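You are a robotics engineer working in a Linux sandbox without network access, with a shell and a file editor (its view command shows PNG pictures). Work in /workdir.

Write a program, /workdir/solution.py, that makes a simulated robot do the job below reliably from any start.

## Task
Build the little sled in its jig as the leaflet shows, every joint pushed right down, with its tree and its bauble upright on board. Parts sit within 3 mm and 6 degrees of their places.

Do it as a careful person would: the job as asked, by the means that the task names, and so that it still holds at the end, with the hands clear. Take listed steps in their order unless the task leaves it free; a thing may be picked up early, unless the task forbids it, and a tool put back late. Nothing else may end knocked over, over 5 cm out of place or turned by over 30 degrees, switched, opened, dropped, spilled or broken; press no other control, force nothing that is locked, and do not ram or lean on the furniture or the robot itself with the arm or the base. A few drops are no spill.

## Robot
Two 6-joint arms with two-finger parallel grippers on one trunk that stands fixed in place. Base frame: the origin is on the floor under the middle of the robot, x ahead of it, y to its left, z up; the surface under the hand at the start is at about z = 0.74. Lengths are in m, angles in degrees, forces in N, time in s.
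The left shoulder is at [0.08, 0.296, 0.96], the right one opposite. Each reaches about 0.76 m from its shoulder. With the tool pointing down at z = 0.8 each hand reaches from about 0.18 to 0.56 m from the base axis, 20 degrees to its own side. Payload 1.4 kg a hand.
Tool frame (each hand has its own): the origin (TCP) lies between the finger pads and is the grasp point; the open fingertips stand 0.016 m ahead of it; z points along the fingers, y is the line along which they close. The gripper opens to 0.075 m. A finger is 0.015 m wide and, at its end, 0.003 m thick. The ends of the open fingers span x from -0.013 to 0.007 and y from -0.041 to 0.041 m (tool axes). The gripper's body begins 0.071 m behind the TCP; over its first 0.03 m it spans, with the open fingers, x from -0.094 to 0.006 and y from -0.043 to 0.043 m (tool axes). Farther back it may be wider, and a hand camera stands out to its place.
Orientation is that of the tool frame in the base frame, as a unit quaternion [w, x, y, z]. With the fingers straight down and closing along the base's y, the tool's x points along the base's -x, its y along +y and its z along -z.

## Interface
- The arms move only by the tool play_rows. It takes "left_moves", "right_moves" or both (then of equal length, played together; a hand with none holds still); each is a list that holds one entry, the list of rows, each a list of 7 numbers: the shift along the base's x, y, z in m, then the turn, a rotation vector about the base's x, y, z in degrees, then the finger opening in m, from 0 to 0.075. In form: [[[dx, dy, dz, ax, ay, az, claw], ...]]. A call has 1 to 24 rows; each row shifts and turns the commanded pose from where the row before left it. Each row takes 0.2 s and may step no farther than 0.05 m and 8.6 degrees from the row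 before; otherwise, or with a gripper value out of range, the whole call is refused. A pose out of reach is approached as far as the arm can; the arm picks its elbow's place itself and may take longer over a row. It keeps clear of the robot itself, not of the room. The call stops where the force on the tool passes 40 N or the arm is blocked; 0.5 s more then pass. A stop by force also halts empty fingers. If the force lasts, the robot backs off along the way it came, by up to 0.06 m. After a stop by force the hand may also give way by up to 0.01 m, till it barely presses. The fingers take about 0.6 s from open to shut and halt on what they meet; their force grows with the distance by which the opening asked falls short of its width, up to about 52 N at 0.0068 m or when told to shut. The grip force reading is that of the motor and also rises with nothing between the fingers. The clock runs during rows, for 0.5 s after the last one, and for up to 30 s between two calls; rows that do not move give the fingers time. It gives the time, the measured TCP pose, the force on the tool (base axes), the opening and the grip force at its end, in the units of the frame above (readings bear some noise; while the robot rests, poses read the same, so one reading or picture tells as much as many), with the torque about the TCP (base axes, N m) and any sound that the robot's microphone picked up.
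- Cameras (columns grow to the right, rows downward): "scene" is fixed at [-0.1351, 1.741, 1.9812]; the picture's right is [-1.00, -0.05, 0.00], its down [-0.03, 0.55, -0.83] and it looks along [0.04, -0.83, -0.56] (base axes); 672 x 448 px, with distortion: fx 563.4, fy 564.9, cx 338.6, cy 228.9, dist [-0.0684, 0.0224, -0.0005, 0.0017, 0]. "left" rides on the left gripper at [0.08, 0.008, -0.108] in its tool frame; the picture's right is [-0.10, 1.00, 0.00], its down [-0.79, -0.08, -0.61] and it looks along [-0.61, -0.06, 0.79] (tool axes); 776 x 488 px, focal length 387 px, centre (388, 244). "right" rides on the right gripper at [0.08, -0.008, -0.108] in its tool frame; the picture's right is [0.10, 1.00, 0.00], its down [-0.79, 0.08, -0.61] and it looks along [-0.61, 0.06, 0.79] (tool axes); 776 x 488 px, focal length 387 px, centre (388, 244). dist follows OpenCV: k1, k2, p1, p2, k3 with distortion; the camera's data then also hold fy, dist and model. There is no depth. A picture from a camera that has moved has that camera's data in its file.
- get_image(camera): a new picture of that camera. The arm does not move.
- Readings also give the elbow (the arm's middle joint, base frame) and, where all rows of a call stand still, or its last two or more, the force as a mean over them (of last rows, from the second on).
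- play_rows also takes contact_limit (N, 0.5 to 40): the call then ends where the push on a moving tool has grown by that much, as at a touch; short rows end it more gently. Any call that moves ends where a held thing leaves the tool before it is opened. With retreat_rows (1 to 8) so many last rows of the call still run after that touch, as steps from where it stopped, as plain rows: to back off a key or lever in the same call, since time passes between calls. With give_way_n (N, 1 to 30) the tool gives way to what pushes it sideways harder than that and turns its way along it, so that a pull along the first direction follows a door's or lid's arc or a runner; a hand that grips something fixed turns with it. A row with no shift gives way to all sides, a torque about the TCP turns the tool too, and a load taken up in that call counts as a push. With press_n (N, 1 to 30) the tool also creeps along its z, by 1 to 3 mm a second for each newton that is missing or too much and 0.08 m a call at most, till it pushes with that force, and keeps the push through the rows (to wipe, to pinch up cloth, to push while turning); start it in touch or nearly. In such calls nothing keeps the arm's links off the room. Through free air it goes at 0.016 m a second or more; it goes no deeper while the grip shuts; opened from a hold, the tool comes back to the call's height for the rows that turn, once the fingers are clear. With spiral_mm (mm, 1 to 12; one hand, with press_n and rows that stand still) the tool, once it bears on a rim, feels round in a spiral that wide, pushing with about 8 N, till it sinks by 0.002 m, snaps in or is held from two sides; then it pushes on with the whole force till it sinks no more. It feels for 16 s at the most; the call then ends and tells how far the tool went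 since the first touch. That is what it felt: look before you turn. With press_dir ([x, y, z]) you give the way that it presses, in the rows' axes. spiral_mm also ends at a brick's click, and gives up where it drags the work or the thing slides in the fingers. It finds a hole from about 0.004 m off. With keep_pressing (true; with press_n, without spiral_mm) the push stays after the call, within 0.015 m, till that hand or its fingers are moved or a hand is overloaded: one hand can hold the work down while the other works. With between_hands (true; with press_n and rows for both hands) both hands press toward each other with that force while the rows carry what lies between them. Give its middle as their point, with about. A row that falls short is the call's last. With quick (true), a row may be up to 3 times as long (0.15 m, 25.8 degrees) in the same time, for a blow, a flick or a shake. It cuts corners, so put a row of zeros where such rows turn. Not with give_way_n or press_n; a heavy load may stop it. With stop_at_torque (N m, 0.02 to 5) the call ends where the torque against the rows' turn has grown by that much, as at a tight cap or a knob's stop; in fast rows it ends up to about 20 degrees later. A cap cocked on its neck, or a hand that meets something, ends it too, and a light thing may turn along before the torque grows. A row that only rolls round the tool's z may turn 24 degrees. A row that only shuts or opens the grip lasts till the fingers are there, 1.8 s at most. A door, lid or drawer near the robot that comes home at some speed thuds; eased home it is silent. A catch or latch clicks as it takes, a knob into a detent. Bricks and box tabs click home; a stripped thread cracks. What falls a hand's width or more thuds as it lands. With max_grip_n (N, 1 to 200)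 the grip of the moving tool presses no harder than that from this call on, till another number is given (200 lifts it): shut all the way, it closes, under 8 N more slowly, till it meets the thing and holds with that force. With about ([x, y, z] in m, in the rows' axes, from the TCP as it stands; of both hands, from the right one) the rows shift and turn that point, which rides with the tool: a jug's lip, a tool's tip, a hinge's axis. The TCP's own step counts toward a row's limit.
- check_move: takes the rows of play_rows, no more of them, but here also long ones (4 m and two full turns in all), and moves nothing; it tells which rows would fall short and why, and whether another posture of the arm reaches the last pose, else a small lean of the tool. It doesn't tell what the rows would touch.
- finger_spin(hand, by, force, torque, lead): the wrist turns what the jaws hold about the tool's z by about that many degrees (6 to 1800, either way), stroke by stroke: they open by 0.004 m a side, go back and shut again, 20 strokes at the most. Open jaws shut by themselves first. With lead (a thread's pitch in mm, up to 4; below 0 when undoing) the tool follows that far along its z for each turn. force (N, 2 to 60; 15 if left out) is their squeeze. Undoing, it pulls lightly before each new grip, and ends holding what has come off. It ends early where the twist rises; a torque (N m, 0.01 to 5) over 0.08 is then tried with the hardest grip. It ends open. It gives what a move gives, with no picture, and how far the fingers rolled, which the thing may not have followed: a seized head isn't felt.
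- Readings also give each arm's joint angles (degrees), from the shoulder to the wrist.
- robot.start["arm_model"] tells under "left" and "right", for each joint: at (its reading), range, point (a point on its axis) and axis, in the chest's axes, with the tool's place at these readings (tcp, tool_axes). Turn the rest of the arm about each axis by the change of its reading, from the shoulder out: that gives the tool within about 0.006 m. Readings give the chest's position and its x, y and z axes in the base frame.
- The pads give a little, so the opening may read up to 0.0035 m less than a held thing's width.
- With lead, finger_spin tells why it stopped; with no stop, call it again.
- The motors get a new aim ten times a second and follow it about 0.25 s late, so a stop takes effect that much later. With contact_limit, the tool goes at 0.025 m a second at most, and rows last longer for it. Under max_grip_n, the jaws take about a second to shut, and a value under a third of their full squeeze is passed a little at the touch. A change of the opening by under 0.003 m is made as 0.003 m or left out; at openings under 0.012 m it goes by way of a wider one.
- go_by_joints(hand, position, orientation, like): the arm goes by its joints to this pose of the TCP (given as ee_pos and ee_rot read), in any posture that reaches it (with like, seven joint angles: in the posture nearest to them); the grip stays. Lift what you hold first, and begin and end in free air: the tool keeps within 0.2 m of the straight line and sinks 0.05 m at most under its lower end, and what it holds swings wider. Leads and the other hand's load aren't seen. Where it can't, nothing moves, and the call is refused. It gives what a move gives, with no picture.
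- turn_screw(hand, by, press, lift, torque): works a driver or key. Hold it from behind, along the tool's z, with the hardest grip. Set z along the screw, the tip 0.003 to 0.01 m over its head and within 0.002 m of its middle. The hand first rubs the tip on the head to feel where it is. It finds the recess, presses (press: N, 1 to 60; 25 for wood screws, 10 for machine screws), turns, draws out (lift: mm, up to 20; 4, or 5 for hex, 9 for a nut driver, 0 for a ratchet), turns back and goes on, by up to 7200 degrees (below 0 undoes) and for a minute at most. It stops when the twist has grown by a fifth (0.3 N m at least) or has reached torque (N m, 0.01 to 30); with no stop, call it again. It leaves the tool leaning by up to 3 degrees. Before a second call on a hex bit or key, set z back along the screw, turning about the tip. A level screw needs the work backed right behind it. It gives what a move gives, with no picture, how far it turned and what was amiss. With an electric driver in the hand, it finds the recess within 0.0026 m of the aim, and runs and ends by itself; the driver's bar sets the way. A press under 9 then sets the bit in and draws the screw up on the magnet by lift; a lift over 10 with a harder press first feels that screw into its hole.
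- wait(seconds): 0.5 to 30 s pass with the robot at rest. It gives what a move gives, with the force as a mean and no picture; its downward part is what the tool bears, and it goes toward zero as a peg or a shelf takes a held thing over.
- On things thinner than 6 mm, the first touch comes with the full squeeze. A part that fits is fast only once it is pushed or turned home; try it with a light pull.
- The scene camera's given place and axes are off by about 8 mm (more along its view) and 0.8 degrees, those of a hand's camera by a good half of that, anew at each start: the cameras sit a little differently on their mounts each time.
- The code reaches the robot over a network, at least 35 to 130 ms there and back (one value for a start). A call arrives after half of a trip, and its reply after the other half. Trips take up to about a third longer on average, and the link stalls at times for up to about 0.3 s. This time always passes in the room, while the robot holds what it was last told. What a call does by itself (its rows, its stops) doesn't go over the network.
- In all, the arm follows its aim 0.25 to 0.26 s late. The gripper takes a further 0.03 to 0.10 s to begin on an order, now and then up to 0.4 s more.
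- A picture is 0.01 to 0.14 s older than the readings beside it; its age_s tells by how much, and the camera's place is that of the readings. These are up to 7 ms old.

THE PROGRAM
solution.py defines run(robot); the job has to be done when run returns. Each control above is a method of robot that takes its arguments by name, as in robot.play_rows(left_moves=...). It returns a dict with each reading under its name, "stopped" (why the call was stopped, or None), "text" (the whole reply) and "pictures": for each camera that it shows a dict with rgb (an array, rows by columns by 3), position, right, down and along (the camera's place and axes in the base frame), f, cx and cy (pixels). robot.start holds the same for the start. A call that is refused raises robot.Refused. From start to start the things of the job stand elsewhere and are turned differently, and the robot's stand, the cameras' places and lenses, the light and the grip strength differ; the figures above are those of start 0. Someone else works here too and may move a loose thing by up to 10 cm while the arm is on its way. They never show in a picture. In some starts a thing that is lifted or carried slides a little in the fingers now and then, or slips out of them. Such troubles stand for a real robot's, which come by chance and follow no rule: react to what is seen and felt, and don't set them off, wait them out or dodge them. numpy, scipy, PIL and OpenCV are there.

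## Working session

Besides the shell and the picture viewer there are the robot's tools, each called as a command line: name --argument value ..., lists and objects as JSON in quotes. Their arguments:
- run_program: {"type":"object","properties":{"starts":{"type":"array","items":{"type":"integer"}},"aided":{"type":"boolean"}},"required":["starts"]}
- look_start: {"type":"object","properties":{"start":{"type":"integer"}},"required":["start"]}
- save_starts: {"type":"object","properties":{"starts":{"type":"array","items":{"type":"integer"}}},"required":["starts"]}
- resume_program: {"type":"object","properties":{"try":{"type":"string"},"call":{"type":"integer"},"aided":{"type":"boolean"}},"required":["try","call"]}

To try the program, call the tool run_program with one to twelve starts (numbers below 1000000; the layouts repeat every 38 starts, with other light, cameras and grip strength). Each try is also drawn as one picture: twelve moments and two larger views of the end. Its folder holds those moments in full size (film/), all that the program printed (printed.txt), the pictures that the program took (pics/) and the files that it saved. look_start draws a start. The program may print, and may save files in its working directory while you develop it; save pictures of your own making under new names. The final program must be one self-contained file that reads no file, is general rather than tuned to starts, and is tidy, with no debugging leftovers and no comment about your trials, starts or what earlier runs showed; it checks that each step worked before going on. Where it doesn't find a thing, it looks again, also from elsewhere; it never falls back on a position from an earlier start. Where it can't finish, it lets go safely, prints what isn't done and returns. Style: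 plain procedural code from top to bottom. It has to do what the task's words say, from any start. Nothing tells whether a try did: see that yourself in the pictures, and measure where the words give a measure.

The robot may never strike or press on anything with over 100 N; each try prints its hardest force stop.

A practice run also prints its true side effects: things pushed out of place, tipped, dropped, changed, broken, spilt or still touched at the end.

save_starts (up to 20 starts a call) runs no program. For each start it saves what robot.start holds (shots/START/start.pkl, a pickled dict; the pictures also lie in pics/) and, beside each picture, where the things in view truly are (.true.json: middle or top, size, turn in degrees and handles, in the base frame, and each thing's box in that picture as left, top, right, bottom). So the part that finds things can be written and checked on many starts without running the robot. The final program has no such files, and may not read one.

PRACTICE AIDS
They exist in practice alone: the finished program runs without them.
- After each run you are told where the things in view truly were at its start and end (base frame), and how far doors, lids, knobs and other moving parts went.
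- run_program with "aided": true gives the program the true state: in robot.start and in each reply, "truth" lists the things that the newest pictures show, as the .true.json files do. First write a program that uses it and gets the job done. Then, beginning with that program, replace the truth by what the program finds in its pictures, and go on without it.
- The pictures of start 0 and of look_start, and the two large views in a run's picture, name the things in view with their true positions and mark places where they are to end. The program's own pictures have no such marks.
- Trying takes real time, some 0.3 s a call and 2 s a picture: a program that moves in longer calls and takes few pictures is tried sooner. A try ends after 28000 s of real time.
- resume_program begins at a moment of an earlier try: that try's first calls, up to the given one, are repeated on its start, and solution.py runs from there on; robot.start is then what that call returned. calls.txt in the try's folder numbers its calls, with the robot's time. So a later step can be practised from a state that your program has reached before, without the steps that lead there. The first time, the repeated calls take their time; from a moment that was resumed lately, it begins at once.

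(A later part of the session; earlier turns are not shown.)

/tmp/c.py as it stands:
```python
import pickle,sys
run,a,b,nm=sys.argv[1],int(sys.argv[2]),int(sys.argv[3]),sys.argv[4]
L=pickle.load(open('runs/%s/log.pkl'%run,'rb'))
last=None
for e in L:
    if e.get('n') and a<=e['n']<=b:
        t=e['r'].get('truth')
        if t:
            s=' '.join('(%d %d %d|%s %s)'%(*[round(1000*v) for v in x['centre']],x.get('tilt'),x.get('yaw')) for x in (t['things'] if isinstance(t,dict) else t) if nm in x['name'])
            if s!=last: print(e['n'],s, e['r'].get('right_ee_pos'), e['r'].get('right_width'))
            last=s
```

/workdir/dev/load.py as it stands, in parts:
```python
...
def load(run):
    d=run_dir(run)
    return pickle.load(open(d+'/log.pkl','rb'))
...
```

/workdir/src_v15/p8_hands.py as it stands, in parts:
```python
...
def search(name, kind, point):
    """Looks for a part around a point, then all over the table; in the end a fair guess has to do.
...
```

```bash
cd /workdir && awk '/tow bar plan/{f=1} /tree plan/{f=0} f' runs/063_start175/notes.txt | grep -v "pick\|over" | cut -c1-200 | tail -22; awk '/tow bar plan/{f=1} /tree plan/{f=0} f' runs/063_start177/notes.txt | grep -v "pick\|over" | cut -c1-200 | tail -22
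```

```text
657    drive [0.0 0.0 0.0] 1 [-0.3 0.9 9.8] [0.0 -0.2 -0.2] [-0.3 0.3 0.7] [-0.3 0.0 1.3] [-0.9 0.1 -0.5] 0.76 
660    drive [0.5 -0.2 -2.0] 1 [-0.1 1.0 9.9] [-0.1 -0.1 0.1] [-0.2 0.4 0.7] [-0.2 0.1 1.2] [-0.9 0.1 -0.5] 0.75 
663    drive [1.6 -0.6 -3.5] 1 [0.1 1.0 9.9] [-0.3 0.0 0.1] [-0.2 0.4 0.7] [-0.1 0.1 1.3] [-0.9 0.1 -0.5] 0.75 
666    drive [3.4 -1.5 -5.2] 1 [0.6 0.5 9.7] [-0.4 -0.1 0.5] [-0.0 0.2 0.7] [0.1 -0.1 1.5] [-0.9 0.1 -0.5] 0.75 
669    drive [4.6 -2.4 -7.1] 1 [0.4 -0.4 5.0] [-0.3 -0.2 0.4] [-0.0 -0.1 0.8] [0.1 -0.4 1.5] [-0.9 0.1 -0.5] 0.79 
672    drive [4.6 -2.2 -7.1] 1 [0.4 -0.4 4.1] [-0.2 -0.2 0.4] [0.0 -0.1 0.8] [0.0 -0.3 1.6] [-0.9 0.1 -0.5] 0.78 
675    drive [4.6 -2.0 -7.1] 1 [0.4 -0.6 2.7] [-0.4 -0.2 0.4] [-0.0 -0.3 0.8] [-0.0 -0.5 1.8] [-0.9 0.1 -0.5] 0.76 
678    drive [4.6 -1.6 -7.1] 1 [0.4 -0.5 0.3] [-0.7 0.1 0.4] [-0.1 -0.4 0.8] [-0.1 -0.5 1.8] [-0.9 0.1 -0.5] 0.76 
681    drive [7.9 -1.1 -12.2] 1 [0.4 -0.2 -0.9] [-0.3 0.0 0.3] [-0.1 -0.2 0.6] [-0.0 -0.6 1.6] [-0.9 0.1 -0.5] 0.76 
689 sled r2(0.0 -0.0 -0.2 -1.2 0.1 -0.0|0.8) r1(-0.1 0.1 0.0 0.1 0.1 -0.0|0.9) b2(0.1 0.6 0.8 0.7 0.0 0.0|0.7) b1(-0.2 0.3 0.3 -0.2 0.8 0.0|0.8) wt(0.1 0.2 0.8 0.1 -0.7 -0.3|0.9) n1(0.1 0.3 0.8 -0.2 -
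689 true rr(-0.1 0.0 0.4|0) rr(-0.1 -0.0 0.4|1) br(-0.5 0.0 0.0|2) br(-0.5 0.0 1.0|2) bt(-0.5 0.0 -0.0|0) nt(-0.0 -0.0 1.0|1) nt(-0.0 -0.0 1.0|1) wt(-0.0 0.0 1.0|1) tr(0.5 0.0 1.0|1)
689 FAULT [] ['narrow slat 2']
696 sled r2(0.1 -0.0 -0.1 -1.2 0.0 0.1|0.8) r1(-0.1 0.1 -0.2 0.2 -0.1 -0.1|0.8) b2(0.0 0.1 0.8 0.7 -0.2 -0.1|0.8) b1(-0.3 0.3 0.1 -0.1 0.7 -0.0|0.8) wt(-0.1 0.2 0.8 0.2 -0.7 -0.2|0.9) n1(-0.1 0.2 0.7 
696 true rr(-0.1 0.0 0.4|0) rr(-0.1 -0.0 0.4|1) br(-0.5 0.0 0.0|2) br(-0.5 0.0 1.0|2) bt(-0.5 0.0 -0.0|0) nt(-0.0 -0.0 1.0|1) nt(-0.0 -0.0 1.0|1) wt(-0.0 0.0 1.0|1) tr(0.5 0.0 1.0|1)
696 FAULT [] ['narrow slat 2']
696 narrow slat 2 again ('left', '1.7')
706 width 0.019 53.7 [-0.2 -0.0 -0.2 -0.1 0.1 -0.1]
709    drive [0.0 0.0 0.0] 1 [0.5 -0.4 1.3] [-0.1 -0.9 -0.2] [-0.1 -0.2 0.5] [0.1 0.1 -0.2] [-0.1 -0.0 -0.4] 0.82 
712    drive [0.0 0.1 -2.0] 1 [0.6 0.2 0.7] [0.6 0.0 -0.1] [0.2 0.3 0.2] [0.0 0.5 -0.4] [-0.1 0.2 -0.1] 0.82 
715    drive [-0.0 -0.0 -5.6] 1 [0.6 0.2 0.7] [0.7 0.0 -0.1] [0.2 0.4 0.1] [0.0 0.6 -0.4] [-0.2 0.4 -0.2] 0.82 
727 sled r2(-0.0 0.0 -0.1 -1.3 -0.0 0.0|0.8) r1(-0.2 0.1 -0.1 -0.2 -0.1 -0.0|0.8) b2(-0.1 0.2 0.4 0.2 0.1 0.1|0.8) b1(-0.3 0.4 0.1 -0.2 0.9 -0.1|0.8) wt(-0.0 0.3 0.5 0.2 -0.3 -0.2|0.9) n1(0.1 0.3 0.3 
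727 true rr(-0.1 0.0 0.4|0) rr(-0.1 1.0 0.4|1) br(-0.5 0.0 0.0|2) br(0.5 0.0 1.0|1) bt(-0.5 0.0 -0.0|0) nt(-0.0 -0.0 1.0|0) nt(-0.0 -0.0 1.0|1) wt(-0.0 0.0 1.0|0) tr(-0.5 0.0 1.0|1)
572 tow bar plan ('right', True, '5.4', '13') [-119.1 -1.2 77.5 -7.9 -15.7 90.0]
583 width 0.0125 58.9 [1.1 -0.4 1.0 -0.1 -0.2 0.3]
587 held tow bar 0.66 [-0.5 -0.5 1.9 -3.0 -1.2 0.5]
606 down [-0.1 1.3 10.5 0.5 -0.3 0.1] 6
607    feel [0.0 0.0 1.5] [0.9 -0.5 8.9] [0.1 -0.3 0.1] [-0.9 0.4 0.7] [-0.1 1.0 0.1] [-1.0 -0.5 0.0] 0.64 
608    drive [0.0 0.0 0.0] 1 [0.2 -0.3 8.9] [0.1 -0.3 0.2] [-0.9 0.4 0.7] [-0.1 1.0 0.1] [-1.0 -0.5 0.0] 0.65 
610    drive [0.5 0.1 -2.0] 1 [-0.3 -0.1 8.8] [-0.1 0.0 0.1] [-0.8 0.3 1.0] [-0.1 1.0 0.1] [-1.0 -0.5 0.0] 0.65 
612    drive [1.6 0.1 -3.5] 1 [-0.0 1.1 8.3] [0.3 -0.0 0.3] [-0.6 0.3 1.0] [-0.1 1.0 0.1] [-1.0 -0.5 0.0] 0.63 
614    drive [3.4 -0.3 -5.2] 1 [0.7 0.8 7.2] [0.5 -0.4 0.4] [-0.6 -0.0 0.7] [0.5 0.7 0.3] [-1.0 -0.5 0.0] 0.63 
616    drive [3.4 -0.8 -5.2] 1 [0.8 0.8 7.3] [0.5 -0.2 0.4] [-0.4 -0.2 1.0] [0.5 0.7 0.3] [-1.0 -0.5 0.0] 0.65 
618    drive [4.6 -1.6 -7.1] 1 [0.9 0.4 6.6] [0.6 -0.2 0.6] [-0.5 -0.4 0.8] [0.4 0.5 0.3] [-1.0 -0.5 0.0] 0.67 
620    drive [6.0 -2.5 -9.3] 1 [1.0 0.0 4.3] [0.5 -0.1 0.7] [-0.6 -0.5 0.8] [0.3 0.4 0.4] [-1.0 -0.5 0.0] 0.67 
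622    drive [6.0 -2.6 -9.3] 1 [1.0 -0.0 0.6] [0.5 0.1 0.9] [-0.7 -0.5 0.8] [0.3 0.4 0.4] [-1.0 -0.5 0.0] 0.65 
624    drive [9.8 -2.7 -15.1] 1 [1.1 -0.4 -3.3] [1.0 0.2 0.8] [-0.7 -0.6 0.8] [0.3 0.3 0.4] [-1.0 -0.5 0.0] 0.64 
631 sled r2(0.5 -0.0 -0.1 -0.1 0.0 -0.1|0.8) r1(0.1 -0.1 -0.1 0.3 0.0 0.0|0.9) b2(0.1 0.1 -0.3 -0.2 -0.4 -0.1|0.7) b1(0.1 -0.2 0.1 -0.2 0.1 0.1|0.8) wt(0.1 0.1 0.1 0.9 -0.0 -0.2|0.9) n2(0.0 0.1 0.7 0.
631 true rr(-0.1 0.0 0.4|0) rr(-0.1 -0.0 0.4|0) br(-0.5 0.0 0.0|2) br(-0.5 0.0 0.0|0) bt(-0.5 0.0 -0.0|0) nt(-0.0 -0.0 1.0|1) nt(-0.0 -0.0 1.0|1) wt(-0.0 0.0 1.0|0) tr(-0.5 -1.0 1.0|1)
```

```bash
cd /workdir && cat > /tmp/tb.py <<'E'
import re,glob,numpy as np
rows=[]
for f in sorted(glob.glob('runs/05[345]_*/notes.txt')+glob.glob('runs/063_*/notes.txt')):
    L=open(f).read().split('\n')
    for i,l in enumerate(L):
        if ' sled ' in l and 'tr(' in l and i+1<len(L) and 'tr(' in L[i+1]:
            m=re.search(r'tr\(([^|]*)\|([^)]*)\)',l); t=re.search(r'tr\(([^|]*)\|([^)]*)\)',L[i+1])
            v=list(map(float,m[1].split())); tv=list(map(float,t[1].split()))
            rows.append((v[2],v[3],tv[2],float(t[2]),float(m[2]),f[5:18],l.split()[0]))
A=np.array([r[:5] for r in rows])
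for z in sorted(set(A[:,2])):
    s=A[:,2]==z; print('true',z,s.sum(),'meas z %.2f sd %.2f'%(A[s,0].mean(),A[s,0].std()),'abs roll %.2f'%np.abs(A[s,1]).mean(),'true tilt %.2f'%A[s,3].mean())
h=A[:,0]+np.abs(np.radians(A[:,1]))*40
for r,x in zip(rows,h):
    if x>1.1 or r[2]>1: print(r,'%.1f'%x)
E
python3 /tmp/tb.py; grep -n "tow bar\|FORK" src/p1_shapes.py; python3 - <<'E'
import json,glob
for f in glob.glob('/workdir/shots/0/*.true.json')[:1]+glob.glob('/workdir/shots/0/pics/*.true.json')[:1]:
    d=json.load(open(f)); print([t for t in (d['things'] if isinstance(d,dict) else d) if 'tow' in t['name']])
E
```

```text
true 0.0 91 meas z -0.41 sd 0.30 abs roll 0.24 true tilt 1.42
true 1.0 22 meas z 0.02 sd 0.41 abs roll 0.67 true tilt 1.32
true 2.0 4 meas z 0.40 sd 0.21 abs roll 1.57 true tilt 2.25
true 3.0 1 meas z 0.80 sd 0.00 abs roll 0.40 true tilt 5.00
(0.8, 0.4, 3.0, 5.0, 0.8, '053_start124/', '898') 1.1
(0.5, -1.9, 2.0, 3.0, 0.9, '053_start150/', '1174') 1.8
(0.2, -1.5, 2.0, 2.0, 0.9, '053_start150/', '1519') 1.2
(0.3, -1.4, 1.0, 2.0, 0.9, '053_start150/', '1608') 1.3
(0.5, 1.0, 1.0, 2.0, 0.9, '055_start173/', '879') 1.2
(0.2, -1.1, 2.0, 2.0, 0.9, '063_start176/', '904') 1.0
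(0.7, -1.8, 2.0, 2.0, 0.9, '063_start176/', '957') 2.0
(0.8, -0.9, 1.0, 1.0, 0.8, '063_start177/', '760') 1.4
190:POST, BACK_POST, FORK, GAUGE, PEG = 52.5, 89.5, -115.5, 40.0, 42.0
199:    outline += arc(-65.5, 56, 44, -99, -166.5, 8)[:-1] + arc(FORK, 56, 12.5, -55, 70, 8)
200:    outline += [(FORK + 4.25, 52), (FORK - 4.25, 52)] + arc(FORK, 56, 12.5, 110, 245, 8)
266:        "tow bar": tow_bar_shape(),
[{'name': 'tow bar', 'centre': [0.672, -0.061, 0.748], 'size': [0.116, 0.016, 0.016], 'yaw': -69.0, 'tilt': 0, 'foot_top_z': [0.74, 0.756], 'box': [156, 233, 162, 251]}]
```

```bash
cd /workdir && awk '$1>=1000' runs/063_start178/notes.txt | grep -v " pick \| drive " | sed -E 's/ sled .*(be\()/ sled \1/; s/ true .*(be\([^)]*\)).*/ true \1/' | cut -c1-130 | head -50
```

```text
1004 over bauble 0.69 miss [-0.1 1.8 -0.4 0.4 -0.1 0.1]
1009 down [0.7 -0.2 0.4 -0.3 -0.6 -0.1] 5
1022 guess bauble 1.85
1022 cap [58.0 -150.9 34.8 54.1 -58.7 -2.9]
1022 bauble plan ('left', True, '4.2', '45') [16.2 -0.7 90.6 3.5 -39.9 9.6]
1032 width 0.0442 9.1 [-0.6 0.2 -1.0 0.3 0.1 -0.1]
1040 held bauble 0.72 [-0.1 -0.1 0.0 0.0 -0.0 0.0]
1044 over bauble 0.55 miss [-1.0 -0.1 -0.8 -0.2 0.1 -0.2]
1047 over bauble 0.61 miss [0.3 0.4 -0.1 -0.1 -0.2 0.1]
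1049 down [-0.6 -0.3 0.4 0.3 0.1 -0.0] 2
1062 sled be(0.8 0.5 -0.1 0.7 -4.7 -0.0|0.4)
1062 true be(-0.0 -0.0 -0.5|4)
1062 FAULT [] ['bauble']
1069 guess bauble 1.04
1069 cap [25.4 -0.8 86.5 0.0 -10.2 -2.8]
1069 bauble plan ('left', True, '1.2', '45') [19.5 -0.1 92.0 0.4 -5.0 10.0]
1081 width 0.0442 7.5 [1.9 -0.5 1.3 -0.1 0.0 0.2]
1088 held bauble 0.75 [-0.3 -0.0 0.2 -0.5 1.2 0.1]
1093 over bauble 0.62 miss [0.8 0.3 -0.3 0.1 0.3 0.2]
1096 over bauble 0.69 miss [-0.1 1.1 -1.1 0.2 0.1 0.1]
1100 over bauble 0.73 miss [-0.3 1.0 -0.4 -0.1 0.3 -0.1]
1102 down [-0.9 0.4 0.8 -0.1 0.1 -0.2] 2
1115 sled be(0.4 0.6 -0.0 -1.8 5.8 0.0|0.3)
1115 true be(1.0 1.0 -0.5|6)
1115 FAULT [] ['bauble']
1145 guess bauble 0.996
1145 cap [21.1 -0.8 82.1 0.5 13.4 -11.7]
1145 bauble plan ('left', True, '1.5', '45') [18.2 1.0 91.6 -5.2 -19.5 -29.7]
1154 width 0.0442 11.1 [1.1 0.2 2.4 -0.4 -0.6 0.1]
1160 held bauble 0.67 [0.2 -0.2 -0.5 -0.4 -0.0 0.1]
1165 over bauble 0.57 miss [0.1 -0.8 0.2 -0.0 0.2 -0.1]
1168 over bauble 0.64 miss [0.2 -0.0 0.1 0.0 0.3 0.0]
1171 down [-0.1 0.1 0.5 -0.1 -0.0 0.0] 3
1184 sled be(-0.3 0.7 0.2 -2.9 -4.0 0.0|0.4)
1184 true be(-2.0 2.0 -0.5|8)
1184 FAULT [] ['bauble']
1191 guess bauble 1.08
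1191 cap [21.6 -0.1 86.1 -5.8 -6.5 -10.8]
1191 bauble plan ('left', True, '1.2', '45') [19.5 0.0 92.0 -0.0 -5.0 -0.0]
1201 width 0.0442 14.6 [-0.2 -0.6 -0.3 -0.1 -0.3 -0.1]
1208 held bauble 0.73 [0.2 -0.0 -0.4 0.2 -0.5 -0.0]
1211 over bauble 0.62 miss [-0.2 0.2 1.0 0.1 0.2 0.4]
1213 down [-0.1 0.7 0.3 0.1 0.1 -0.1] 2
1226 sled be(-0.7 0.8 0.1 0.9 3.6 0.0|0.4)
1226 true be(-0.0 1.0 -0.5|2)
1228 FIN [] 2613
```

```bash
cd /workdir && awk '$1>=700 && $1<=990' runs/063_start182/notes.txt | grep -v " sled \| true " | cut -c1-100 | head -80
```

```text
705 tree plan ('right', True, '1.3', '28') [-28.4 0.3 90.0 -6.5 1.8 149.9]
709 pick tree 0.68 [-0.3 0.4 -0.1 -0.6 0.8 -0.3] [3.6 2.7 52.0 1.2 -1.7 0.1]
711 pick tree 0.59 [-0.1 0.3 -0.0 -0.8 0.4 -0.2] [-1.0 -0.1 19.3 0.6 0.7 0.0]
716 pick tree 0.55 [-0.1 0.3 -0.0 -0.8 0.4 -0.2] [0.8 -0.4 -0.1 -0.0 0.0 0.2]
717 width 0.0264 29.9 [0.7 0.3 -0.5 0.2 0.3 0.1]
725 held tree 0.39 [0.9 -0.1 -0.1 -0.4 2.7 -0.1]
730 over tree 0.52 miss [-0.7 0.1 -0.0 0.1 0.1 0.1]
732 over tree 0.56 miss [-0.8 0.1 0.2 0.3 0.3 0.1]
737 down [-0.2 0.7 11.0 0.7 -0.6 -0.1] 5
739    feel [0.0 0.0 1.5] [0.6 0.4 10.4] [0.7 -0.6 -0.1] [0.8 -0.6 -0.4] [0.3 -0.2 0.2] [-0.1 0.2 -0
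742    feel [0.0 0.0 1.5] [-2.1 1.1 10.7] [0.6 0.7 0.3] [0.8 -0.7 -0.4] [0.3 -0.2 0.2] [-0.1 0.2 0.0
745    feel [0.5 -0.2 2.7] [0.2 0.2 10.5] [-0.1 -0.8 0.2] [0.9 -0.7 -0.4] [0.4 -0.2 0.2] [-0.1 0.1 -
748    feel [0.2 -0.1 3.9] [0.2 -0.3 10.4] [-0.2 -0.6 0.1] [0.9 -0.8 -0.4] [0.3 -0.4 0.1] [-0.2 -0.0
751    feel [0.1 0.1 4.0] [0.2 -0.4 10.4] [-0.1 -0.2 0.1] [0.9 -0.9 -0.4] [0.3 -0.3 0.1] [-0.2 -0.2 
754    feel [0.1 0.1 4.0] [0.3 -0.5 10.4] [-0.3 -0.7 0.2] [1.0 -0.9 -0.4] [0.4 -0.3 0.2] [-0.1 -0.1 
757    feel [0.0 0.3 4.0] [0.6 0.2 10.5] [0.1 -0.1 0.3] [1.1 -0.8 -0.4] [0.5 -0.2 0.2] [-0.1 -0.1 -0
760    feel [-0.2 0.1 4.0] [0.4 0.1 10.4] [0.3 0.2 0.3] [1.0 -0.7 -0.5] [0.5 -0.1 0.2] [-0.1 -0.0 0.
763    feel [-0.2 0.1 4.0] [0.3 -0.2 10.4] [0.3 0.0 0.4] [0.9 -0.6 -0.5] [0.6 -0.1 0.3] [-0.1 0.0 0.
766    feel [-0.2 0.2 4.0] [0.3 -1.0 10.6] [0.1 0.1 0.2] [0.9 -0.4 -0.5] [0.6 0.1 0.4] [-0.1 0.1 0.2
769    feel [-0.3 0.5 4.0] [0.5 -0.2 10.5] [0.2 -0.2 0.1] [0.7 -0.2 -0.5] [0.5 0.3 0.5] [-0.0 0.5 0.
772    feel [-0.4 0.4 4.0] [0.3 -0.2 10.6] [0.2 -0.5 0.2] [0.7 -0.3 -0.4] [0.3 0.1 0.4] [-0.2 0.3 0.
775    feel [-0.4 0.4 4.0] [0.2 -0.2 10.7] [0.2 0.3 0.2] [0.7 -0.1 -0.4] [0.4 0.4 0.6] [-0.1 0.5 0.4
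778    feel [-0.4 0.5 4.0] [0.3 0.0 10.9] [-0.1 -0.4 0.2] [0.6 -0.1 -0.4] [0.3 0.5 0.6] [-0.2 0.5 0.
782 TROUBLE not in
786 held tree 0.44 [0.2 -0.0 0.1 -0.2 -1.1 0.0]
790 over tree 0.56 miss [0.6 -1.2 -0.7 -0.3 -0.9 -0.1]
793 over tree 0.58 miss [0.1 0.2 -1.2 0.3 -0.8 0.1]
798 down [-0.1 0.3 11.4 0.2 0.1 -0.1] 5
800    feel [0.0 0.0 1.5] [-0.9 1.1 10.9] [-0.1 -0.4 0.1] [0.5 0.2 -0.4] [0.5 0.3 0.4] [-0.0 0.5 0.5
803    feel [0.0 0.0 1.5] [-1.9 0.8 11.1] [0.0 -0.1 0.3] [0.5 0.1 -0.4] [0.5 0.2 0.4] [-0.1 0.3 0.4]
806    feel [0.3 -0.0 2.7] [-1.8 -0.1 11.1] [0.1 -0.0 0.2] [0.6 -0.2 -0.3] [0.5 -0.2 0.2] [-0.1 -0.1
809    feel [0.5 0.1 3.9] [-1.5 -0.2 11.1] [-0.1 -0.6 0.5] [0.7 -0.4 -0.3] [0.4 -0.3 0.2] [-0.1 -0.1
812    feel [0.8 0.1 4.0] [-1.1 0.1 11.0] [-0.2 -0.6 0.5] [0.8 -0.3 -0.4] [0.5 0.0 0.3] [0.1 0.2 0.3
815    feel [0.9 0.1 4.0] [-0.4 0.1 10.8] [-0.3 -0.4 0.2] [0.8 -0.3 -0.4] [0.6 0.0 0.2] [0.1 0.2 0.3
818    feel [0.8 0.0 4.0] [0.4 -0.3 10.6] [-0.0 -0.5 0.4] [0.8 -0.2 -0.4] [0.6 0.1 0.3] [0.1 0.3 0.3
821    feel [0.6 0.2 4.0] [1.1 -0.2 10.5] [0.1 -0.8 0.3] [0.8 -0.1 -0.5] [0.6 0.1 0.3] [0.1 0.2 0.4]
824    feel [0.3 0.2 4.0] [1.1 -0.6 10.4] [0.1 -0.6 0.2] [0.7 -0.1 -0.4] [0.6 0.0 0.2] [0.0 0.1 0.3]
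827    feel [0.1 0.4 4.0] [1.0 -0.4 10.4] [0.2 -0.1 0.5] [0.7 0.0 -0.4] [0.6 0.2 0.3] [0.0 0.3 0.4] 
830    feel [-0.1 0.4 4.0] [0.9 -0.8 10.4] [-0.1 -0.7 0.1] [0.7 -0.0 -0.4] [0.6 0.1 0.3] [-0.1 0.2 0
833    feel [-0.2 0.6 4.0] [0.9 -0.6 10.4] [0.0 -0.1 0.3] [0.6 0.1 -0.5] [0.6 0.2 0.3] [-0.1 0.3 0.4
836    feel [-0.4 0.7 4.0] [0.8 -0.6 10.3] [0.1 -0.2 0.0] [0.5 0.1 -0.4] [0.5 0.2 0.3] [-0.1 0.3 0.4
839    feel [-0.5 0.8 4.0] [0.5 -0.6 10.3] [0.1 0.1 0.3] [0.4 0.1 -0.4] [0.4 0.2 0.3] [-0.2 0.3 0.4]
843 TROUBLE not in
848 held tree 0.41 [-0.2 0.1 6.9 -0.3 -24.5 -0.0]
854 over tree 0.40 miss [1.4 1.4 2.2 -0.1 0.0 0.1]
859 down [-1.0 -0.7 -4.2 -0.0 -0.3 -0.4] 5
865 tree plan ('right', True, '1.4', '28') [-29.2 -1.0 89.8 5.2 -14.4 39.8]
868 pick tree 0.00 [0.0 0.0 0.0 0.0 -0.0 -0.0] [2.3 -0.7 47.9 0.3 -0.4 -0.4]
868 TROUBLE moved
875 guess tree 1.32
875 SEARCH [-50.2 -69.3 22.9 123.4 -11.6 101.0]
875 tree plan ('right', False, '16.5', '28') [72.3 -405.1 22.5 -3.0 -2.6 -100.0]
878 pick tree 0.57 [-1.9 0.8 -0.0 -0.2 -0.3 -0.0] [0.4 2.2 46.2 0.3 0.0 0.6]
881 pick tree 0.49 [-1.3 1.5 0.2 -0.2 -0.3 0.4] [-0.6 -1.7 17.5 -0.3 0.3 -0.8]
887 pick tree 0.53 [-1.5 1.3 0.2 -0.1 -0.2 0.7] [0.7 0.6 1.3 -0.0 -0.6 -0.3]
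889 width 0.0264 30 [-0.8 0.8 -0.3 0.3 0.1 -0.0]
895 held tree 0.54 [1.1 0.1 -1.8 -0.2 3.9 -0.5]
900 over tree 0.47 miss [0.5 -0.4 -0.3 -0.1 0.0 -0.4]
905 down [1.5 -0.0 1.5 0.1 -0.2 0.2] 5
911 tree plan ('right', True, '7.1', '28') [-36.5 -3.1 88.2 11.3 -64.3 17.8]
914 pick tree 0.62 [-4.8 -2.4 -0.6 -2.6 0.3 3.8] [5.5 1.8 49.6 2.4 -1.0 -4.3]
916 pick tree 0.74 [-5.0 -0.8 -0.8 -3.4 0.4 4.0] [-0.5 -2.3 20.5 1.3 -0.3 -0.5]
920 pick tree 0.65 [-4.7 -0.4 -0.9 -3.6 0.5 3.8] [-0.6 -1.3 2.4 0.1 -0.3 0.1]
923 width 0.0264 29.5 [-0.0 1.1 -1.1 -0.1 -0.1 0.0]
931 held tree 0.62 [-0.2 0.1 -0.3 0.5 -4.7 -1.1]
935 over tree 0.73 miss [-0.6 -0.8 -1.5 -0.5 0.6 0.0]
938 over tree 0.67 miss [1.2 -0.4 0.3 -0.1 -0.0 -0.5]
941 over tree 0.77 miss [0.1 -0.6 -0.9 -0.1 0.1 -0.1]
946 down [0.2 1.3 9.3 0.3 -0.1 0.1] 5
948    feel [0.0 0.0 1.5] [0.3 0.7 8.4] [-0.2 0.2 0.1] [0.3 0.1 -0.5] [0.2 0.5 0.4] [0.1 0.6 0.0] 0.
950    drive [0.0 0.0 0.0] 1 [-0.0 1.3 8.3] [-0.4 0.5 -0.0] [0.3 0.1 -0.5] [0.4 0.4 0.3] [0.2 0.3 -0
953    drive [0.0 -0.6 -2.0] 5 [0.3 1.1 8.6] [0.0 0.2 0.0] [0.1 0.2 -0.0] [0.2 0.5 0.5] [0.1 0.1 -0.
956    drive [-0.1 -0.6 -2.0] 5 [-0.1 0.6 8.7] [-0.1 -0.1 0.3] [0.6 -0.4 -0.3] [0.1 0.6 0.7] [0.3 -0
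959    drive [0.1 -0.3 -2.0] 5 [-0.4 0.7 8.5] [-0.1 -0.3 0.0] [0.9 -0.7 -0.3] [0.2 0.2 0.4] [0.2 0.0
962    drive [0.2 -0.4 -2.0] 5 [-0.5 0.5 8.3] [-0.1 -0.1 0.1] [1.0 -0.9 -0.2] [0.3 0.2 0.4] [0.3 -0.
965    drive [0.3 -0.3 -2.0] 5 [-0.6 0.3 8.0] [0.1 0.2 0.2] [1.2 -1.1 -0.4] [0.2 0.1 0.3] [0.4 0.1 -
968    drive [0.3 -0.1 -2.0] 5 [-0.5 0.3 7.3] [0.1 0.1 0.1] [1.3 -1.3 -0.4] [0.2 0.1 0.3] [0.5 -0.2 
971    drive [0.3 -0.2 -2.0] 5 [-0.6 -0.6 3.9] [0.5 0.1 0.0] [1.0 -1.1 -0.3] [0.3 -1.3 0.7] [0.5 -0.
974    drive [0.3 0.3 -2.0] 5 [-0.6 -0.7 1.1] [0.4 -0.1 0.5] [0.7 -0.9 -0.3] [0.4 -2.0 0.3] [0.3 -0.
977    drive [0.3 0.4 -2.0] 5 [-0.3 -0.4 0.4] [0.0 -0.1 0.4] [0.4 -0.6 -0.2] [0.5 -2.6 -0.2] [0.4 -1
```

```bash
cd /workdir; sed -n 236,285p src/p1_shapes.py; python3 /tmp/c.py 063_start182 720 870 "mini yarn tree" | awk 'NR%4==1' | head -24
```

```text
                  prism(arrow, 16, 16.1, "z", BURNT, BOARD, ends=(1,), walls=False, filled=False))


def rack_shape():
    slots = [rectangle(x, 42, 9.4, 111.8) for x in (65, -15, -85)] + [rectangle(6.5, y, 197.5, 9.4) for y in (-85, -40)]
    return board(rectangle(0, 0, 241, 211, 5), 11, slots)


def slat_rest_shape():
    rails = [prism(rectangle(x, 0, 8, 170), 4, 13, "z", BOARD, BOARD_SIDE, ends=(1,)) for x in (-39, 39)]
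    return joined(board(rectangle(0, 0, 130, 170), 4), *rails)


def leaflet_shape():
    """The leaflet leans back on its stand; the origin is the middle of its foot."""
    corners, face = [(0, -210, 4), (0, 210, 4), (150, 210, 265), (150, -210, 265)], unit(np.array([-261.0, 0, 150]))
    rows = [row for a, b in zip(corners, corners[1:] + corners[:1])
            for row in edge_rows(a, b, face, unit(np.cross(np.subtract(b, a), face)), RIDGE, PAPER, PAPER, 8)]
    return make_shape(rows, [solid([[(-2, 0), (150, 265), (190, 0)]], -210, 210, "y")])


def make_shapes():
    return {
        "leaflet": leaflet_shape(),
        "jig": jig_shape(), "rack": rack_shape(), "slat rest": slat_rest_shape(),
        "ornament rack": board(rectangle(0, 0, 58, 138, 4), 16, [disc(0, 38, 12), disc(0, -40, 4)]),
        "runner": runner_shape(), "bearer": bearer_shape(),
        "wide slat": slat_shape(32, PLY, [disc(TREE_HOLE, 0, 3.2), disc(BAUBLE_HOLE, 0, 10.3)]),
        "narrow slat": slat_shape(20, RED),
        "backrest": prism(FEET + arc(0, 49.6, 55, 180, 0, 25, 30.4), -4, 4, "x", RED, BURNT),
        "tow bar": tow_bar_shape(),
        "tree": joined(cone(0, 10, 3, 3, PLY, ends=(0,)), cone(10, 22, 10.5, 10.5, BURNT, ends=(0,)),
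                       cone(22, 75, 14, 3.2, YARN, slices=6)),
        "bauble": bauble_shape(),
    }


def depth_at(body, xy):
    cell = ((xy - body["low"][:2]) * (CELLS_PER_MM / MM) + 0.5).astype(int)
    rows, columns = body["depth"].shape
    return body["depth"][cell[..., 1].clip(0, rows - 1), cell[..., 0].clip(0, columns - 1)]


def bounds_of(shape):
    corners = np.array([body["T"][:3, :3] @ body[end] for body in shape["solids"] for end in ("low", "high")])
    return corners.min(0), corners.max(0)


def distance_to(shape, T, points, limit=0.04):
    """Signed distance from points to a shape at pose T, up to a limit."""
720 (442 -91 909|10 152.0) [0.4451, -0.0854, 0.9055] 0.0264
728 (391 78 848|8 -98.0) [0.3881, 0.0902, 0.8485] 0.0264
740 (390 79 844|8 -98.0) [0.3869, 0.0913, 0.8447] 0.0264
755 (392 78 843|9 -98.0) [0.3885, 0.0913, 0.844] 0.0264
776 (392 78 843|9 -98.0) [0.3865, 0.092, 0.8435] 0.0264
782 (392 78 889|10 -98.0) [0.3881, 0.0915, 0.8907] 0.0264
791 (391 79 846|10 -98.0) [0.3872, 0.0921, 0.847] 0.0264
804 (390 78 844|10 -98.0) [0.3865, 0.0907, 0.8443] 0.0264
816 (392 78 843|11 -97.0) [0.3884, 0.0909, 0.8437] 0.0264
828 (392 77 843|12 -98.0) [0.3871, 0.0919, 0.8436] 0.0264
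841 (392 77 843|12 -97.0) [0.3873, 0.0915, 0.8446] 0.0264
845 (515 -227 812|11 33.0) [0.5119, -0.2284, 0.8068] 0.0264
852 (517 -232 792|20 35.0) [0.5107, -0.2316, 0.7846] 0.0264
859 (515 -234 780|19 35.0) [0.5087, -0.2335, 0.7732] 0.0264
```

```bash
cd /workdir && cat dev/v.py; cat src/p2_vision.py
```

```text
"""v.py RUN:START call call ... [-z zoom] : overlays of the pictures taken at these calls (state after the fit)"""
exec(open('/workdir/dev/load.py').read())
run=tuple(map(int,sys.argv[1].split(':'))); L=load(run); ims=[]
idx=[j for j,e in enumerate(L) if e['call']=='view']
for a in sys.argv[2:]:
    n=int(a.rstrip('r')); i=min(range(len(idx)),key=lambda i:abs(L[idx[i]-1]['n']-n))
    v=restore(L,i); im=overlay(v) if not a.endswith('r') else np.ascontiguousarray(np.clip(v['rgb'][::-1,::-1,::-1]*1.25,0,255).astype('u1'))
    im=np.ascontiguousarray(im); cv2.putText(im,'%d %s'%(L[idx[i]-1]['n'],v['hand']),(5,20),0,0.7,(255,0,255),2); ims.append(im)
while len(ims)%2: ims.append(ims[0]*0)
cv2.imwrite('/tmp/v.jpg',np.vstack([np.hstack(ims[i:i+2]) for i in range(0,len(ims),2)]))

# ---------------------------------------------------------------- what the program knows
# THINGS: name -> kind, world pose "T", its uncertainty "sd", and for a held thing "hand" and its
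# pose "in_hand". ARMS: hand -> arm model, calibration, last readings and the grip's world pose "T".

SHAPES, THINGS, ARMS, STATE = {}, {}, {}, {}
HANDS = ("left", "right")


def other_than(hand):
    return HANDS[1 - HANDS.index(hand)]


def add_thing(name, kind, T, sd):
    THINGS[name] = {"kind": kind, "shape": SHAPES[kind], "T": T, "sd": sd, "hand": None}


def place_of(name):
    thing = THINGS[name]
    return ARMS[thing["hand"]]["T"] @ thing["in_hand"] if thing["hand"] else thing["T"]


# ---------------------------------------------------------------- the gripper, in its own frame
# The origin lies between the pads, 16 mm behind the middle of the fingertips; the axes are the tool's.

FINGER_Z = np.array([16, 10.5, 2, -6, -14, -20.6, -27, -37.8, -47, -62])
FINGER_THICKNESS = np.array([2.8, 4.1, 5.55, 6.95, 8.85, 11.65, 14.2, 18.75, 22.85, 26])


def finger_back(z):
    return -5 - (16 - z) * 0.933


def finger_shape(width):
    """The fingers' edges that the hand's own camera sees against the background."""
    rows = []
    for s in (-1, 1):
        y, inward = s * width / MM / 2, np.array([0, -s, 0])
        rows += edge_rows((5, y, 16), (-5, y, 16), inward, UP, RIDGE, BLACK, BLACK, 1)
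        rows += edge_rows((-5, y, 16), (finger_back(-4), y, -4), inward, (-0.73, 0, 0.68), RIDGE, BLACK, BLACK, 1)
        outer = np.c_[np.full(8, 5), y + s * FINGER_THICKNESS[:8], FINGER_Z[:8]]
        for a, b in zip(outer, outer[1:]):
            rows += edge_rows(a, b, (1, 0, 0), -inward, RIDGE, BLACK, BLACK, 1)
        rows += edge_rows((5, y, 16), outer[0], (1, 0, 0), UP, RIDGE, BLACK, BLACK, 0.5)
    return make_shape(rows)


def gripper_balls(width):
    """Centres and radii of balls that cover the fingers, the gripper's body and its camera."""
    balls = []
    for z in (14.5, 11, 7, 2, -3, -9, -16, -24, -33, -43, -54):
        r = np.interp(-z, -FINGER_Z, FINGER_THICKNESS) / 2
        back = finger_back(z) + 0.4 * r - 2
        for x in np.linspace(7 - r, back, int((7 - r - back) / max(r * 1.3, 3.5)) + 2):
            balls += [(x, s * (width / MM / 2 + r), z, r) for s in (-1, 1)]
    reach = max(33, width / MM / 2 + 20)
    balls += [(x, y, z, 12) for x in np.linspace(-84, -4, 6) for y in np.linspace(-reach, reach, 7) for z in (-76, -92)]
    balls += [(-44, 0, z, 36) for z in (-115, -140, -165, -190)]
    balls += [(x, 0, -118, 9) for x in range(0, 80, 12)] + [(86, y, -117, 17) for y in (-16, 0, 16)]
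    return np.array(balls) * MM


# ---------------------------------------------------------------- pictures

def pixels(view, points):
    return points[..., :2] / points[..., 2:].clip(0.005) * view["f"] + view["centre"]


def camera_of(view):
    """World pose of the camera; the view follows its arm's pose while that arm has not moved."""
    return view["T"] @ ARMS[view["hand"]]["camera"]


def mask_fingers(view, margin=4):
    to_camera, mask = inv(ARMS[view["hand"]]["camera"]), np.zeros(view["rgb"].shape[:2], np.uint8)
    for s in (-1, 1):
        y = s * view["width"] / MM / 2
        for i in range(len(FINGER_Z) - 1):
            corners = [(x, y + s * t, FINGER_Z[k]) for k in (i, i + 1)
                       for x, t in ((5, 0), (5, FINGER_THICKNESS[k]), (finger_back(FINGER_Z[k]), min(FINGER_Z[k], 0) / 15))]
            uv = pixels(view, apply(to_camera, np.array(corners) * MM))
            cv2.fillConvexPoly(mask, cv2.convexHull(uv.round().astype(np.int32)), 1)
    base = pixels(view, apply(to_camera, np.array([(5, -70, -52), (5, 70, -52), (5, 70, -90), (5, -70, -90)]) * MM))
    cv2.fillConvexPoly(mask, base.round().astype(np.int32), 1)
    view["free"] = cv2.dilate(mask, np.ones((2 * margin + 1, 2 * margin + 1), np.uint8)) == 0


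def softened(rgb):
    """A picture made ready for finding edges; and once more, without such fine lines as those of the tree's yarn."""
    plain = cv2.medianBlur(cv2.morphologyEx(rgb, cv2.MORPH_CLOSE, np.ones((5, 5))), 7)
    return {key: cv2.GaussianBlur(np.sqrt(picture.astype(np.float32) / 255), (0, 0), 0.7)
            for key, picture in (("smooth", rgb), ("plain", plain))}


def make_view(hand, picture):
    arm = ARMS[hand]
    view = {"hand": hand, "rgb": picture["rgb"], "f": picture["f"], "T": arm["T"], "width": arm["width"],
            "centre": np.array([picture["cx"], picture["cy"]]) - 0.5, "joints": arm["joints"],
            "other": ARMS[other_than(hand)]["T"], **softened(picture["rgb"])}
    mask_fingers(view)
    return view


def ball_outline(radius, centre, count=90):
    """The rim of a ball (or of a stack of them) as a camera sees it: points, directions and outward normals."""
    centre, a = centre[..., None, :], np.linspace(0, 2 * np.pi, count, endpoint=False)[:, None]
    sight, ratio = unit(centre), (radius / norm(centre)[..., None]).clip(0, 0.9)
    u = unit(np.cross(sight, (0, 1, 0)))
    out = np.cos(a) * u + np.sin(a) * np.cross(sight, u)
    return centre - sight * radius * ratio + out * radius * np.sqrt(1 - ratio ** 2), np.cross(sight, out), out


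def visible_edges(view, shape, T, blockers=(), masked=True):
    """The edge points in view of a shape at T (camera frame): points, picture normals, brighter side."""
    P, R = apply(T, shape["point"]), T[:3, :3]
    a, b, along = shape["a"] @ R.T, shape["b"] @ R.T, shape["along"] @ R.T
    sees_a, sees_b = (a * P).sum(1) < 0, (b * P).sum(1) < 0
    keep = np.choose(shape["kind"], [sees_a | sees_b, sees_a & sees_b, sees_a ^ sees_b])
    both, tone = sees_a & sees_b, TONE[shape["finish"]]
    rise = np.where(both, tone[:, 1] - tone[:, 0], 0.47 - np.where(sees_a, tone[:, 0], tone[:, 1]))
    toward = np.where(both[:, None], b - a, a + b) * (np.sign(rise) * (abs(rise) > 0.15))[:, None]
    P, along, toward = P[keep], along[keep], toward[keep]
    if "ball" in shape:
        P, along, toward = ball_outline(shape["ball"], T[:3, 3])
    k = np.flatnonzero(P[:, 2] > 0.03)
    uv, size = pixels(view, P[k]), np.array(view["free"].shape[::-1])
    k = k[((uv > 3) & (uv < size - 4)).all(1)]
    if masked:
        uv = pixels(view, P[k]).round().astype(int)
        k = k[view["free"][uv[:, 1], uv[:, 0]]]
    for other, T_other in [(shape, T), *blockers]:
        k = k[~hidden_by(other, T_other, P[k])] if len(k) else k
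    k = k[norm(np.cross(unit(P[k]), along[k])) > 0.25]
    P, uv = P[k], pixels(view, P[k])
    normal = unit(pixels(view, P + along[k] * MM) - uv)[:, ::-1] * (-1, 1)
    return P, normal, np.sign(((pixels(view, P + toward[k] * MM) - uv) * normal).sum(1))


def edge_peaks(picture, uv, normal, brighter, reach, keep=5):
    """Offsets (px) and strengths (0 to 1) of the strongest edges along each normal."""
    s, profile = np.arange(-reach - 1, reach + 1.1, 0.5), 0
    for aside in (-1.5, 0, 1.5):
        q = (uv[:, None] + aside * normal[:, None, ::-1] * (1, -1) + s[:, None] * normal[:, None]).astype(np.float32)
        profile = profile + cv2.remap(picture, q[..., 0], q[..., 1], cv2.INTER_LINEAR, borderMode=cv2.BORDER_REPLICATE) / 3
    step = profile[:, 2:] - profile[:, :-2]
    slope = norm(step)
    before, here, after = slope[:, :-2], slope[:, 1:-1], slope[:, 2:]
    strength = ((here >= after) & (here > before)) * np.clip((here - 0.008) / 0.03, 0, 1)
    strength *= np.where(step[:, 1:-1, 0] * brighter[:, None] < 0, 0.15, 1)
    offset = s[2:-2] + 0.25 * ((before - after) / np.minimum(before - 2 * here + after, -1e-9)).clip(-1, 1)
    best = np.argsort(-strength * (1 + here), 1)[:, :keep]
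    return np.take_along_axis(offset, best, 1), np.take_along_axis(strength, best, 1)


def pixel_rows(view, P, normal, frame):
    """How far each edge point moves along its normal per twist (m, degrees) of a frame (camera axes)."""
    g = np.c_[normal, -(normal * P[:, :2]).sum(1) / P[:, 2]] * (view["f"] / P[:, 2:])
    return np.c_[g @ frame[:3, :3], np.radians(np.cross(P - frame[:3, 3], g) @ frame[:3, :3])]


def solve_edges(rows, offset, strength, prior, so_far, widths):
    """The twists that draw the edge points onto the peaks: step, inlier weights, information."""
    step = np.zeros(len(prior))
    for width in widths:
        pull = strength * np.exp(-0.5 * ((offset - (rows @ step)[:, None]) / width) ** 2)
        total = pull.sum(1)
        target, weight = (pull * offset).sum(1) / (total + 1e-12), total / (total + 0.15)
        weighted = rows.T * (weight / (8 * width ** 2))
        information = weighted @ rows
        step = np.linalg.solve(information + prior, weighted @ target - prior @ so_far)
    return step, np.minimum(total * 1.5, 1), information


WIDE = ((26, (12, 10, 8, 8)), (16, (7, 6, 5, 4)), (10, (4, 3, 2.5, 2)), (5, (1.5, 1.2, 1, 1)), (3, (1, 0.8, 0.8)))
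NEAR, FINE = WIDE[2:], WIDE[3:]


def fit_camera_mount(hand, views):
    """Places the camera on its gripper from the outline of the fingers."""
    arm, so_far, prior = ARMS[hand], np.zeros(6), np.diag(spread(4, 0.4) ** -2)
    for reach, widths in WIDE[:1] + WIDE:
        rows, peaks, T = [], [], inv(arm["camera"])
        for view in views:
            P, normal, brighter = visible_edges(view, finger_shape(view["width"]), T, masked=False)
            rows.append(-pixel_rows(view, P, normal, np.eye(4)))
            peaks.append(edge_peaks(view["smooth"], pixels(view, P), normal, brighter, reach))
        step, inlier, _ = solve_edges(np.vstack(rows), *np.concatenate(peaks, 1), prior, so_far, widths)
        arm["camera"], so_far = arm["camera"] @ twist(step), so_far + step
    for view in views:
        mask_fingers(view)
    return inlier.mean()


def edges_in_sight(view, name, places, grips):
    """The edge points of a thing that neither other things nor the other gripper hide."""
    to_camera, other = inv(camera_of(view)), other_than(view["hand"])
    scene = {n: (THINGS[n]["shape"], to_camera @ T) for n, T in places.items()}
    P, normal, brighter = visible_edges(view, *scene[name], [scene[n] for n in scene if n != name])
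    k = ~behind_gripper(other, to_camera @ grips.get(other, view["other"]), P)
    return P[k], normal[k], brighter[k]


def fit(views, names, stages=NEAR):
    """Moves the views and the named things, within their uncertainties, till the edges match the
    pictures. Returns for each thing the share of its edge points that match, and their number."""
    column = [slice(6 * i, 6 * i + 6) for i in range(len(views) + len(names))]
    of_thing, of_hand = dict(zip(names, column[len(views):])), {v["hand"]: c for v, c in zip(views, column)}
    prior = block_diag(*[inv(view["prior"]) for view in views], *[np.diag(THINGS[name]["sd"] ** -2) for name in names])
    so_far, result = np.zeros(len(prior)), {name: (0.0, 0) for name in names}
    for reach, widths in stages:
        rows, peaks, owners = [], [], []
        grips = {view["hand"]: view["T"] for view in views if view["joints"] is ARMS[view["hand"]]["joints"]}
        places = {name: grips.get(t["hand"], ARMS[t["hand"]]["T"]) @ t["in_hand"] if t["hand"] else t["T"]
                  for name, t in THINGS.items()}
        for (view, of_view), name in product(zip(views, column), names):
            P, normal, brighter = edges_in_sight(view, name, places, grips if view["hand"] in grips else {})
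            if len(P) < 5:
                continue
            holder, to_camera, J = THINGS[name]["hand"], inv(camera_of(view)), np.zeros((len(P), len(prior)))
            frame = places[name] @ inv(THINGS[name]["in_hand"]) if holder else pose(places[name][:3, 3])
            J[:, of_thing[name]] = pixel_rows(view, P, normal, to_camera @ frame)
            if holder in of_hand:
                J[:, of_hand[holder]] = J[:, of_thing[name]]
            J[:, of_view] -= pixel_rows(view, P, normal, to_camera @ view["T"])
            rows.append(J)
            peaks.append(edge_peaks(view["plain" if name == "tree" else "smooth"], pixels(view, P), normal, brighter, reach))
            owners += [name] * len(P)
        if not rows:
            return result
        step, inlier, information = solve_edges(np.vstack(rows), *np.concatenate(peaks, 1), prior, so_far, widths)
        so_far += step
        for view, of_view in zip(views, column):
            view["T"] = view["T"] @ twist(step[of_view])
        for name in names:
            thing, move = THINGS[name], twist(step[of_thing[name]])
            if thing["hand"]:
                thing["in_hand"] = move @ thing["in_hand"]
            else:
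                thing["T"] = pose(thing["T"][:3, 3]) @ move @ pose(R=thing["T"][:3, :3])
    covariance = inv(information + prior)
    for view, of_view in zip(views, column):
        view["covariance"] = covariance[of_view, of_view]
    for name in names:
        mine = inlier[np.array(owners) == name]
        result[name] = (mine.mean() if len(mine) else 0.0, len(mine))
    return result


def behind_gripper(hand, T, points):
    """Which points (camera frame) the gripper at T hides."""
    balls = gripper_balls(ARMS[hand]["width"])
    centres, distance = apply(T, balls[:, :3]), norm(points)[:, None]
    along = np.clip(unit(points) @ centres.T, 0, distance)
    miss = (centres ** 2).sum(1) - 2 * along * (unit(points) @ centres.T) + along ** 2
    return (miss < (balls[:, 3] + 1.2 * MM) ** 2).any(1)
```

```bash
cd /workdir && cat dev/load.py; python3 dev/v.py 63:182 724 725 751 752 && python3 -c "
import cv2; im=cv2.imread('/tmp/v.jpg'); print(im.shape)"
```

```text
import glob,pickle,sys,time
for f in sorted(glob.glob('/workdir/src/p*.py')): exec(compile(open(f).read(),f,'exec'))
exec(compile(open('/workdir/dev/aid.py').read(),'aid','exec'))
SHAPES.update(make_shapes())
def load(run):
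    d=run_dir(run)
    return pickle.load(open(d+'/log.pkl','rb'))
def restore(L,i):
    "state at the i-th picture"
    k=[j for j,e in enumerate(L) if e['call']=='view'][i]; s=L[k-2]
    ARMS.clear(); ARMS.update({h:dict(a) for h,a in s['arms'].items()}); STATE['base']=s['base']; THINGS.clear()
    for n,t in s['things'].items(): THINGS[n]={**t,'shape':SHAPES[t['kind']]}
    STATE.update(s.get('state',{})); v=dict(L[k]['view']); v.update({'rgb':cv2.imdecode(L[k]['jpg'],1)} if 'jpg' in L[k] else {}); v.update(softened(v['rgb'])); mask_fingers(v); return v

def restore_snap(L,n=None):
    "state at the last snapshot before call n"
    if n: L=L[:[i for i,e in enumerate(L) if e.get('n')==n+1][0]]
    s=[e for e in L if e['call']=='snap'][-1]
    ARMS.clear(); ARMS.update({h:dict(a) for h,a in s['arms'].items()}); STATE['base']=s['base']; THINGS.clear()
    for k,t in s['things'].items(): THINGS[k]={**t,'shape':SHAPES[t['kind']]}
    STATE.update(s.get('state',{}))
(976, 1552, 3)
```

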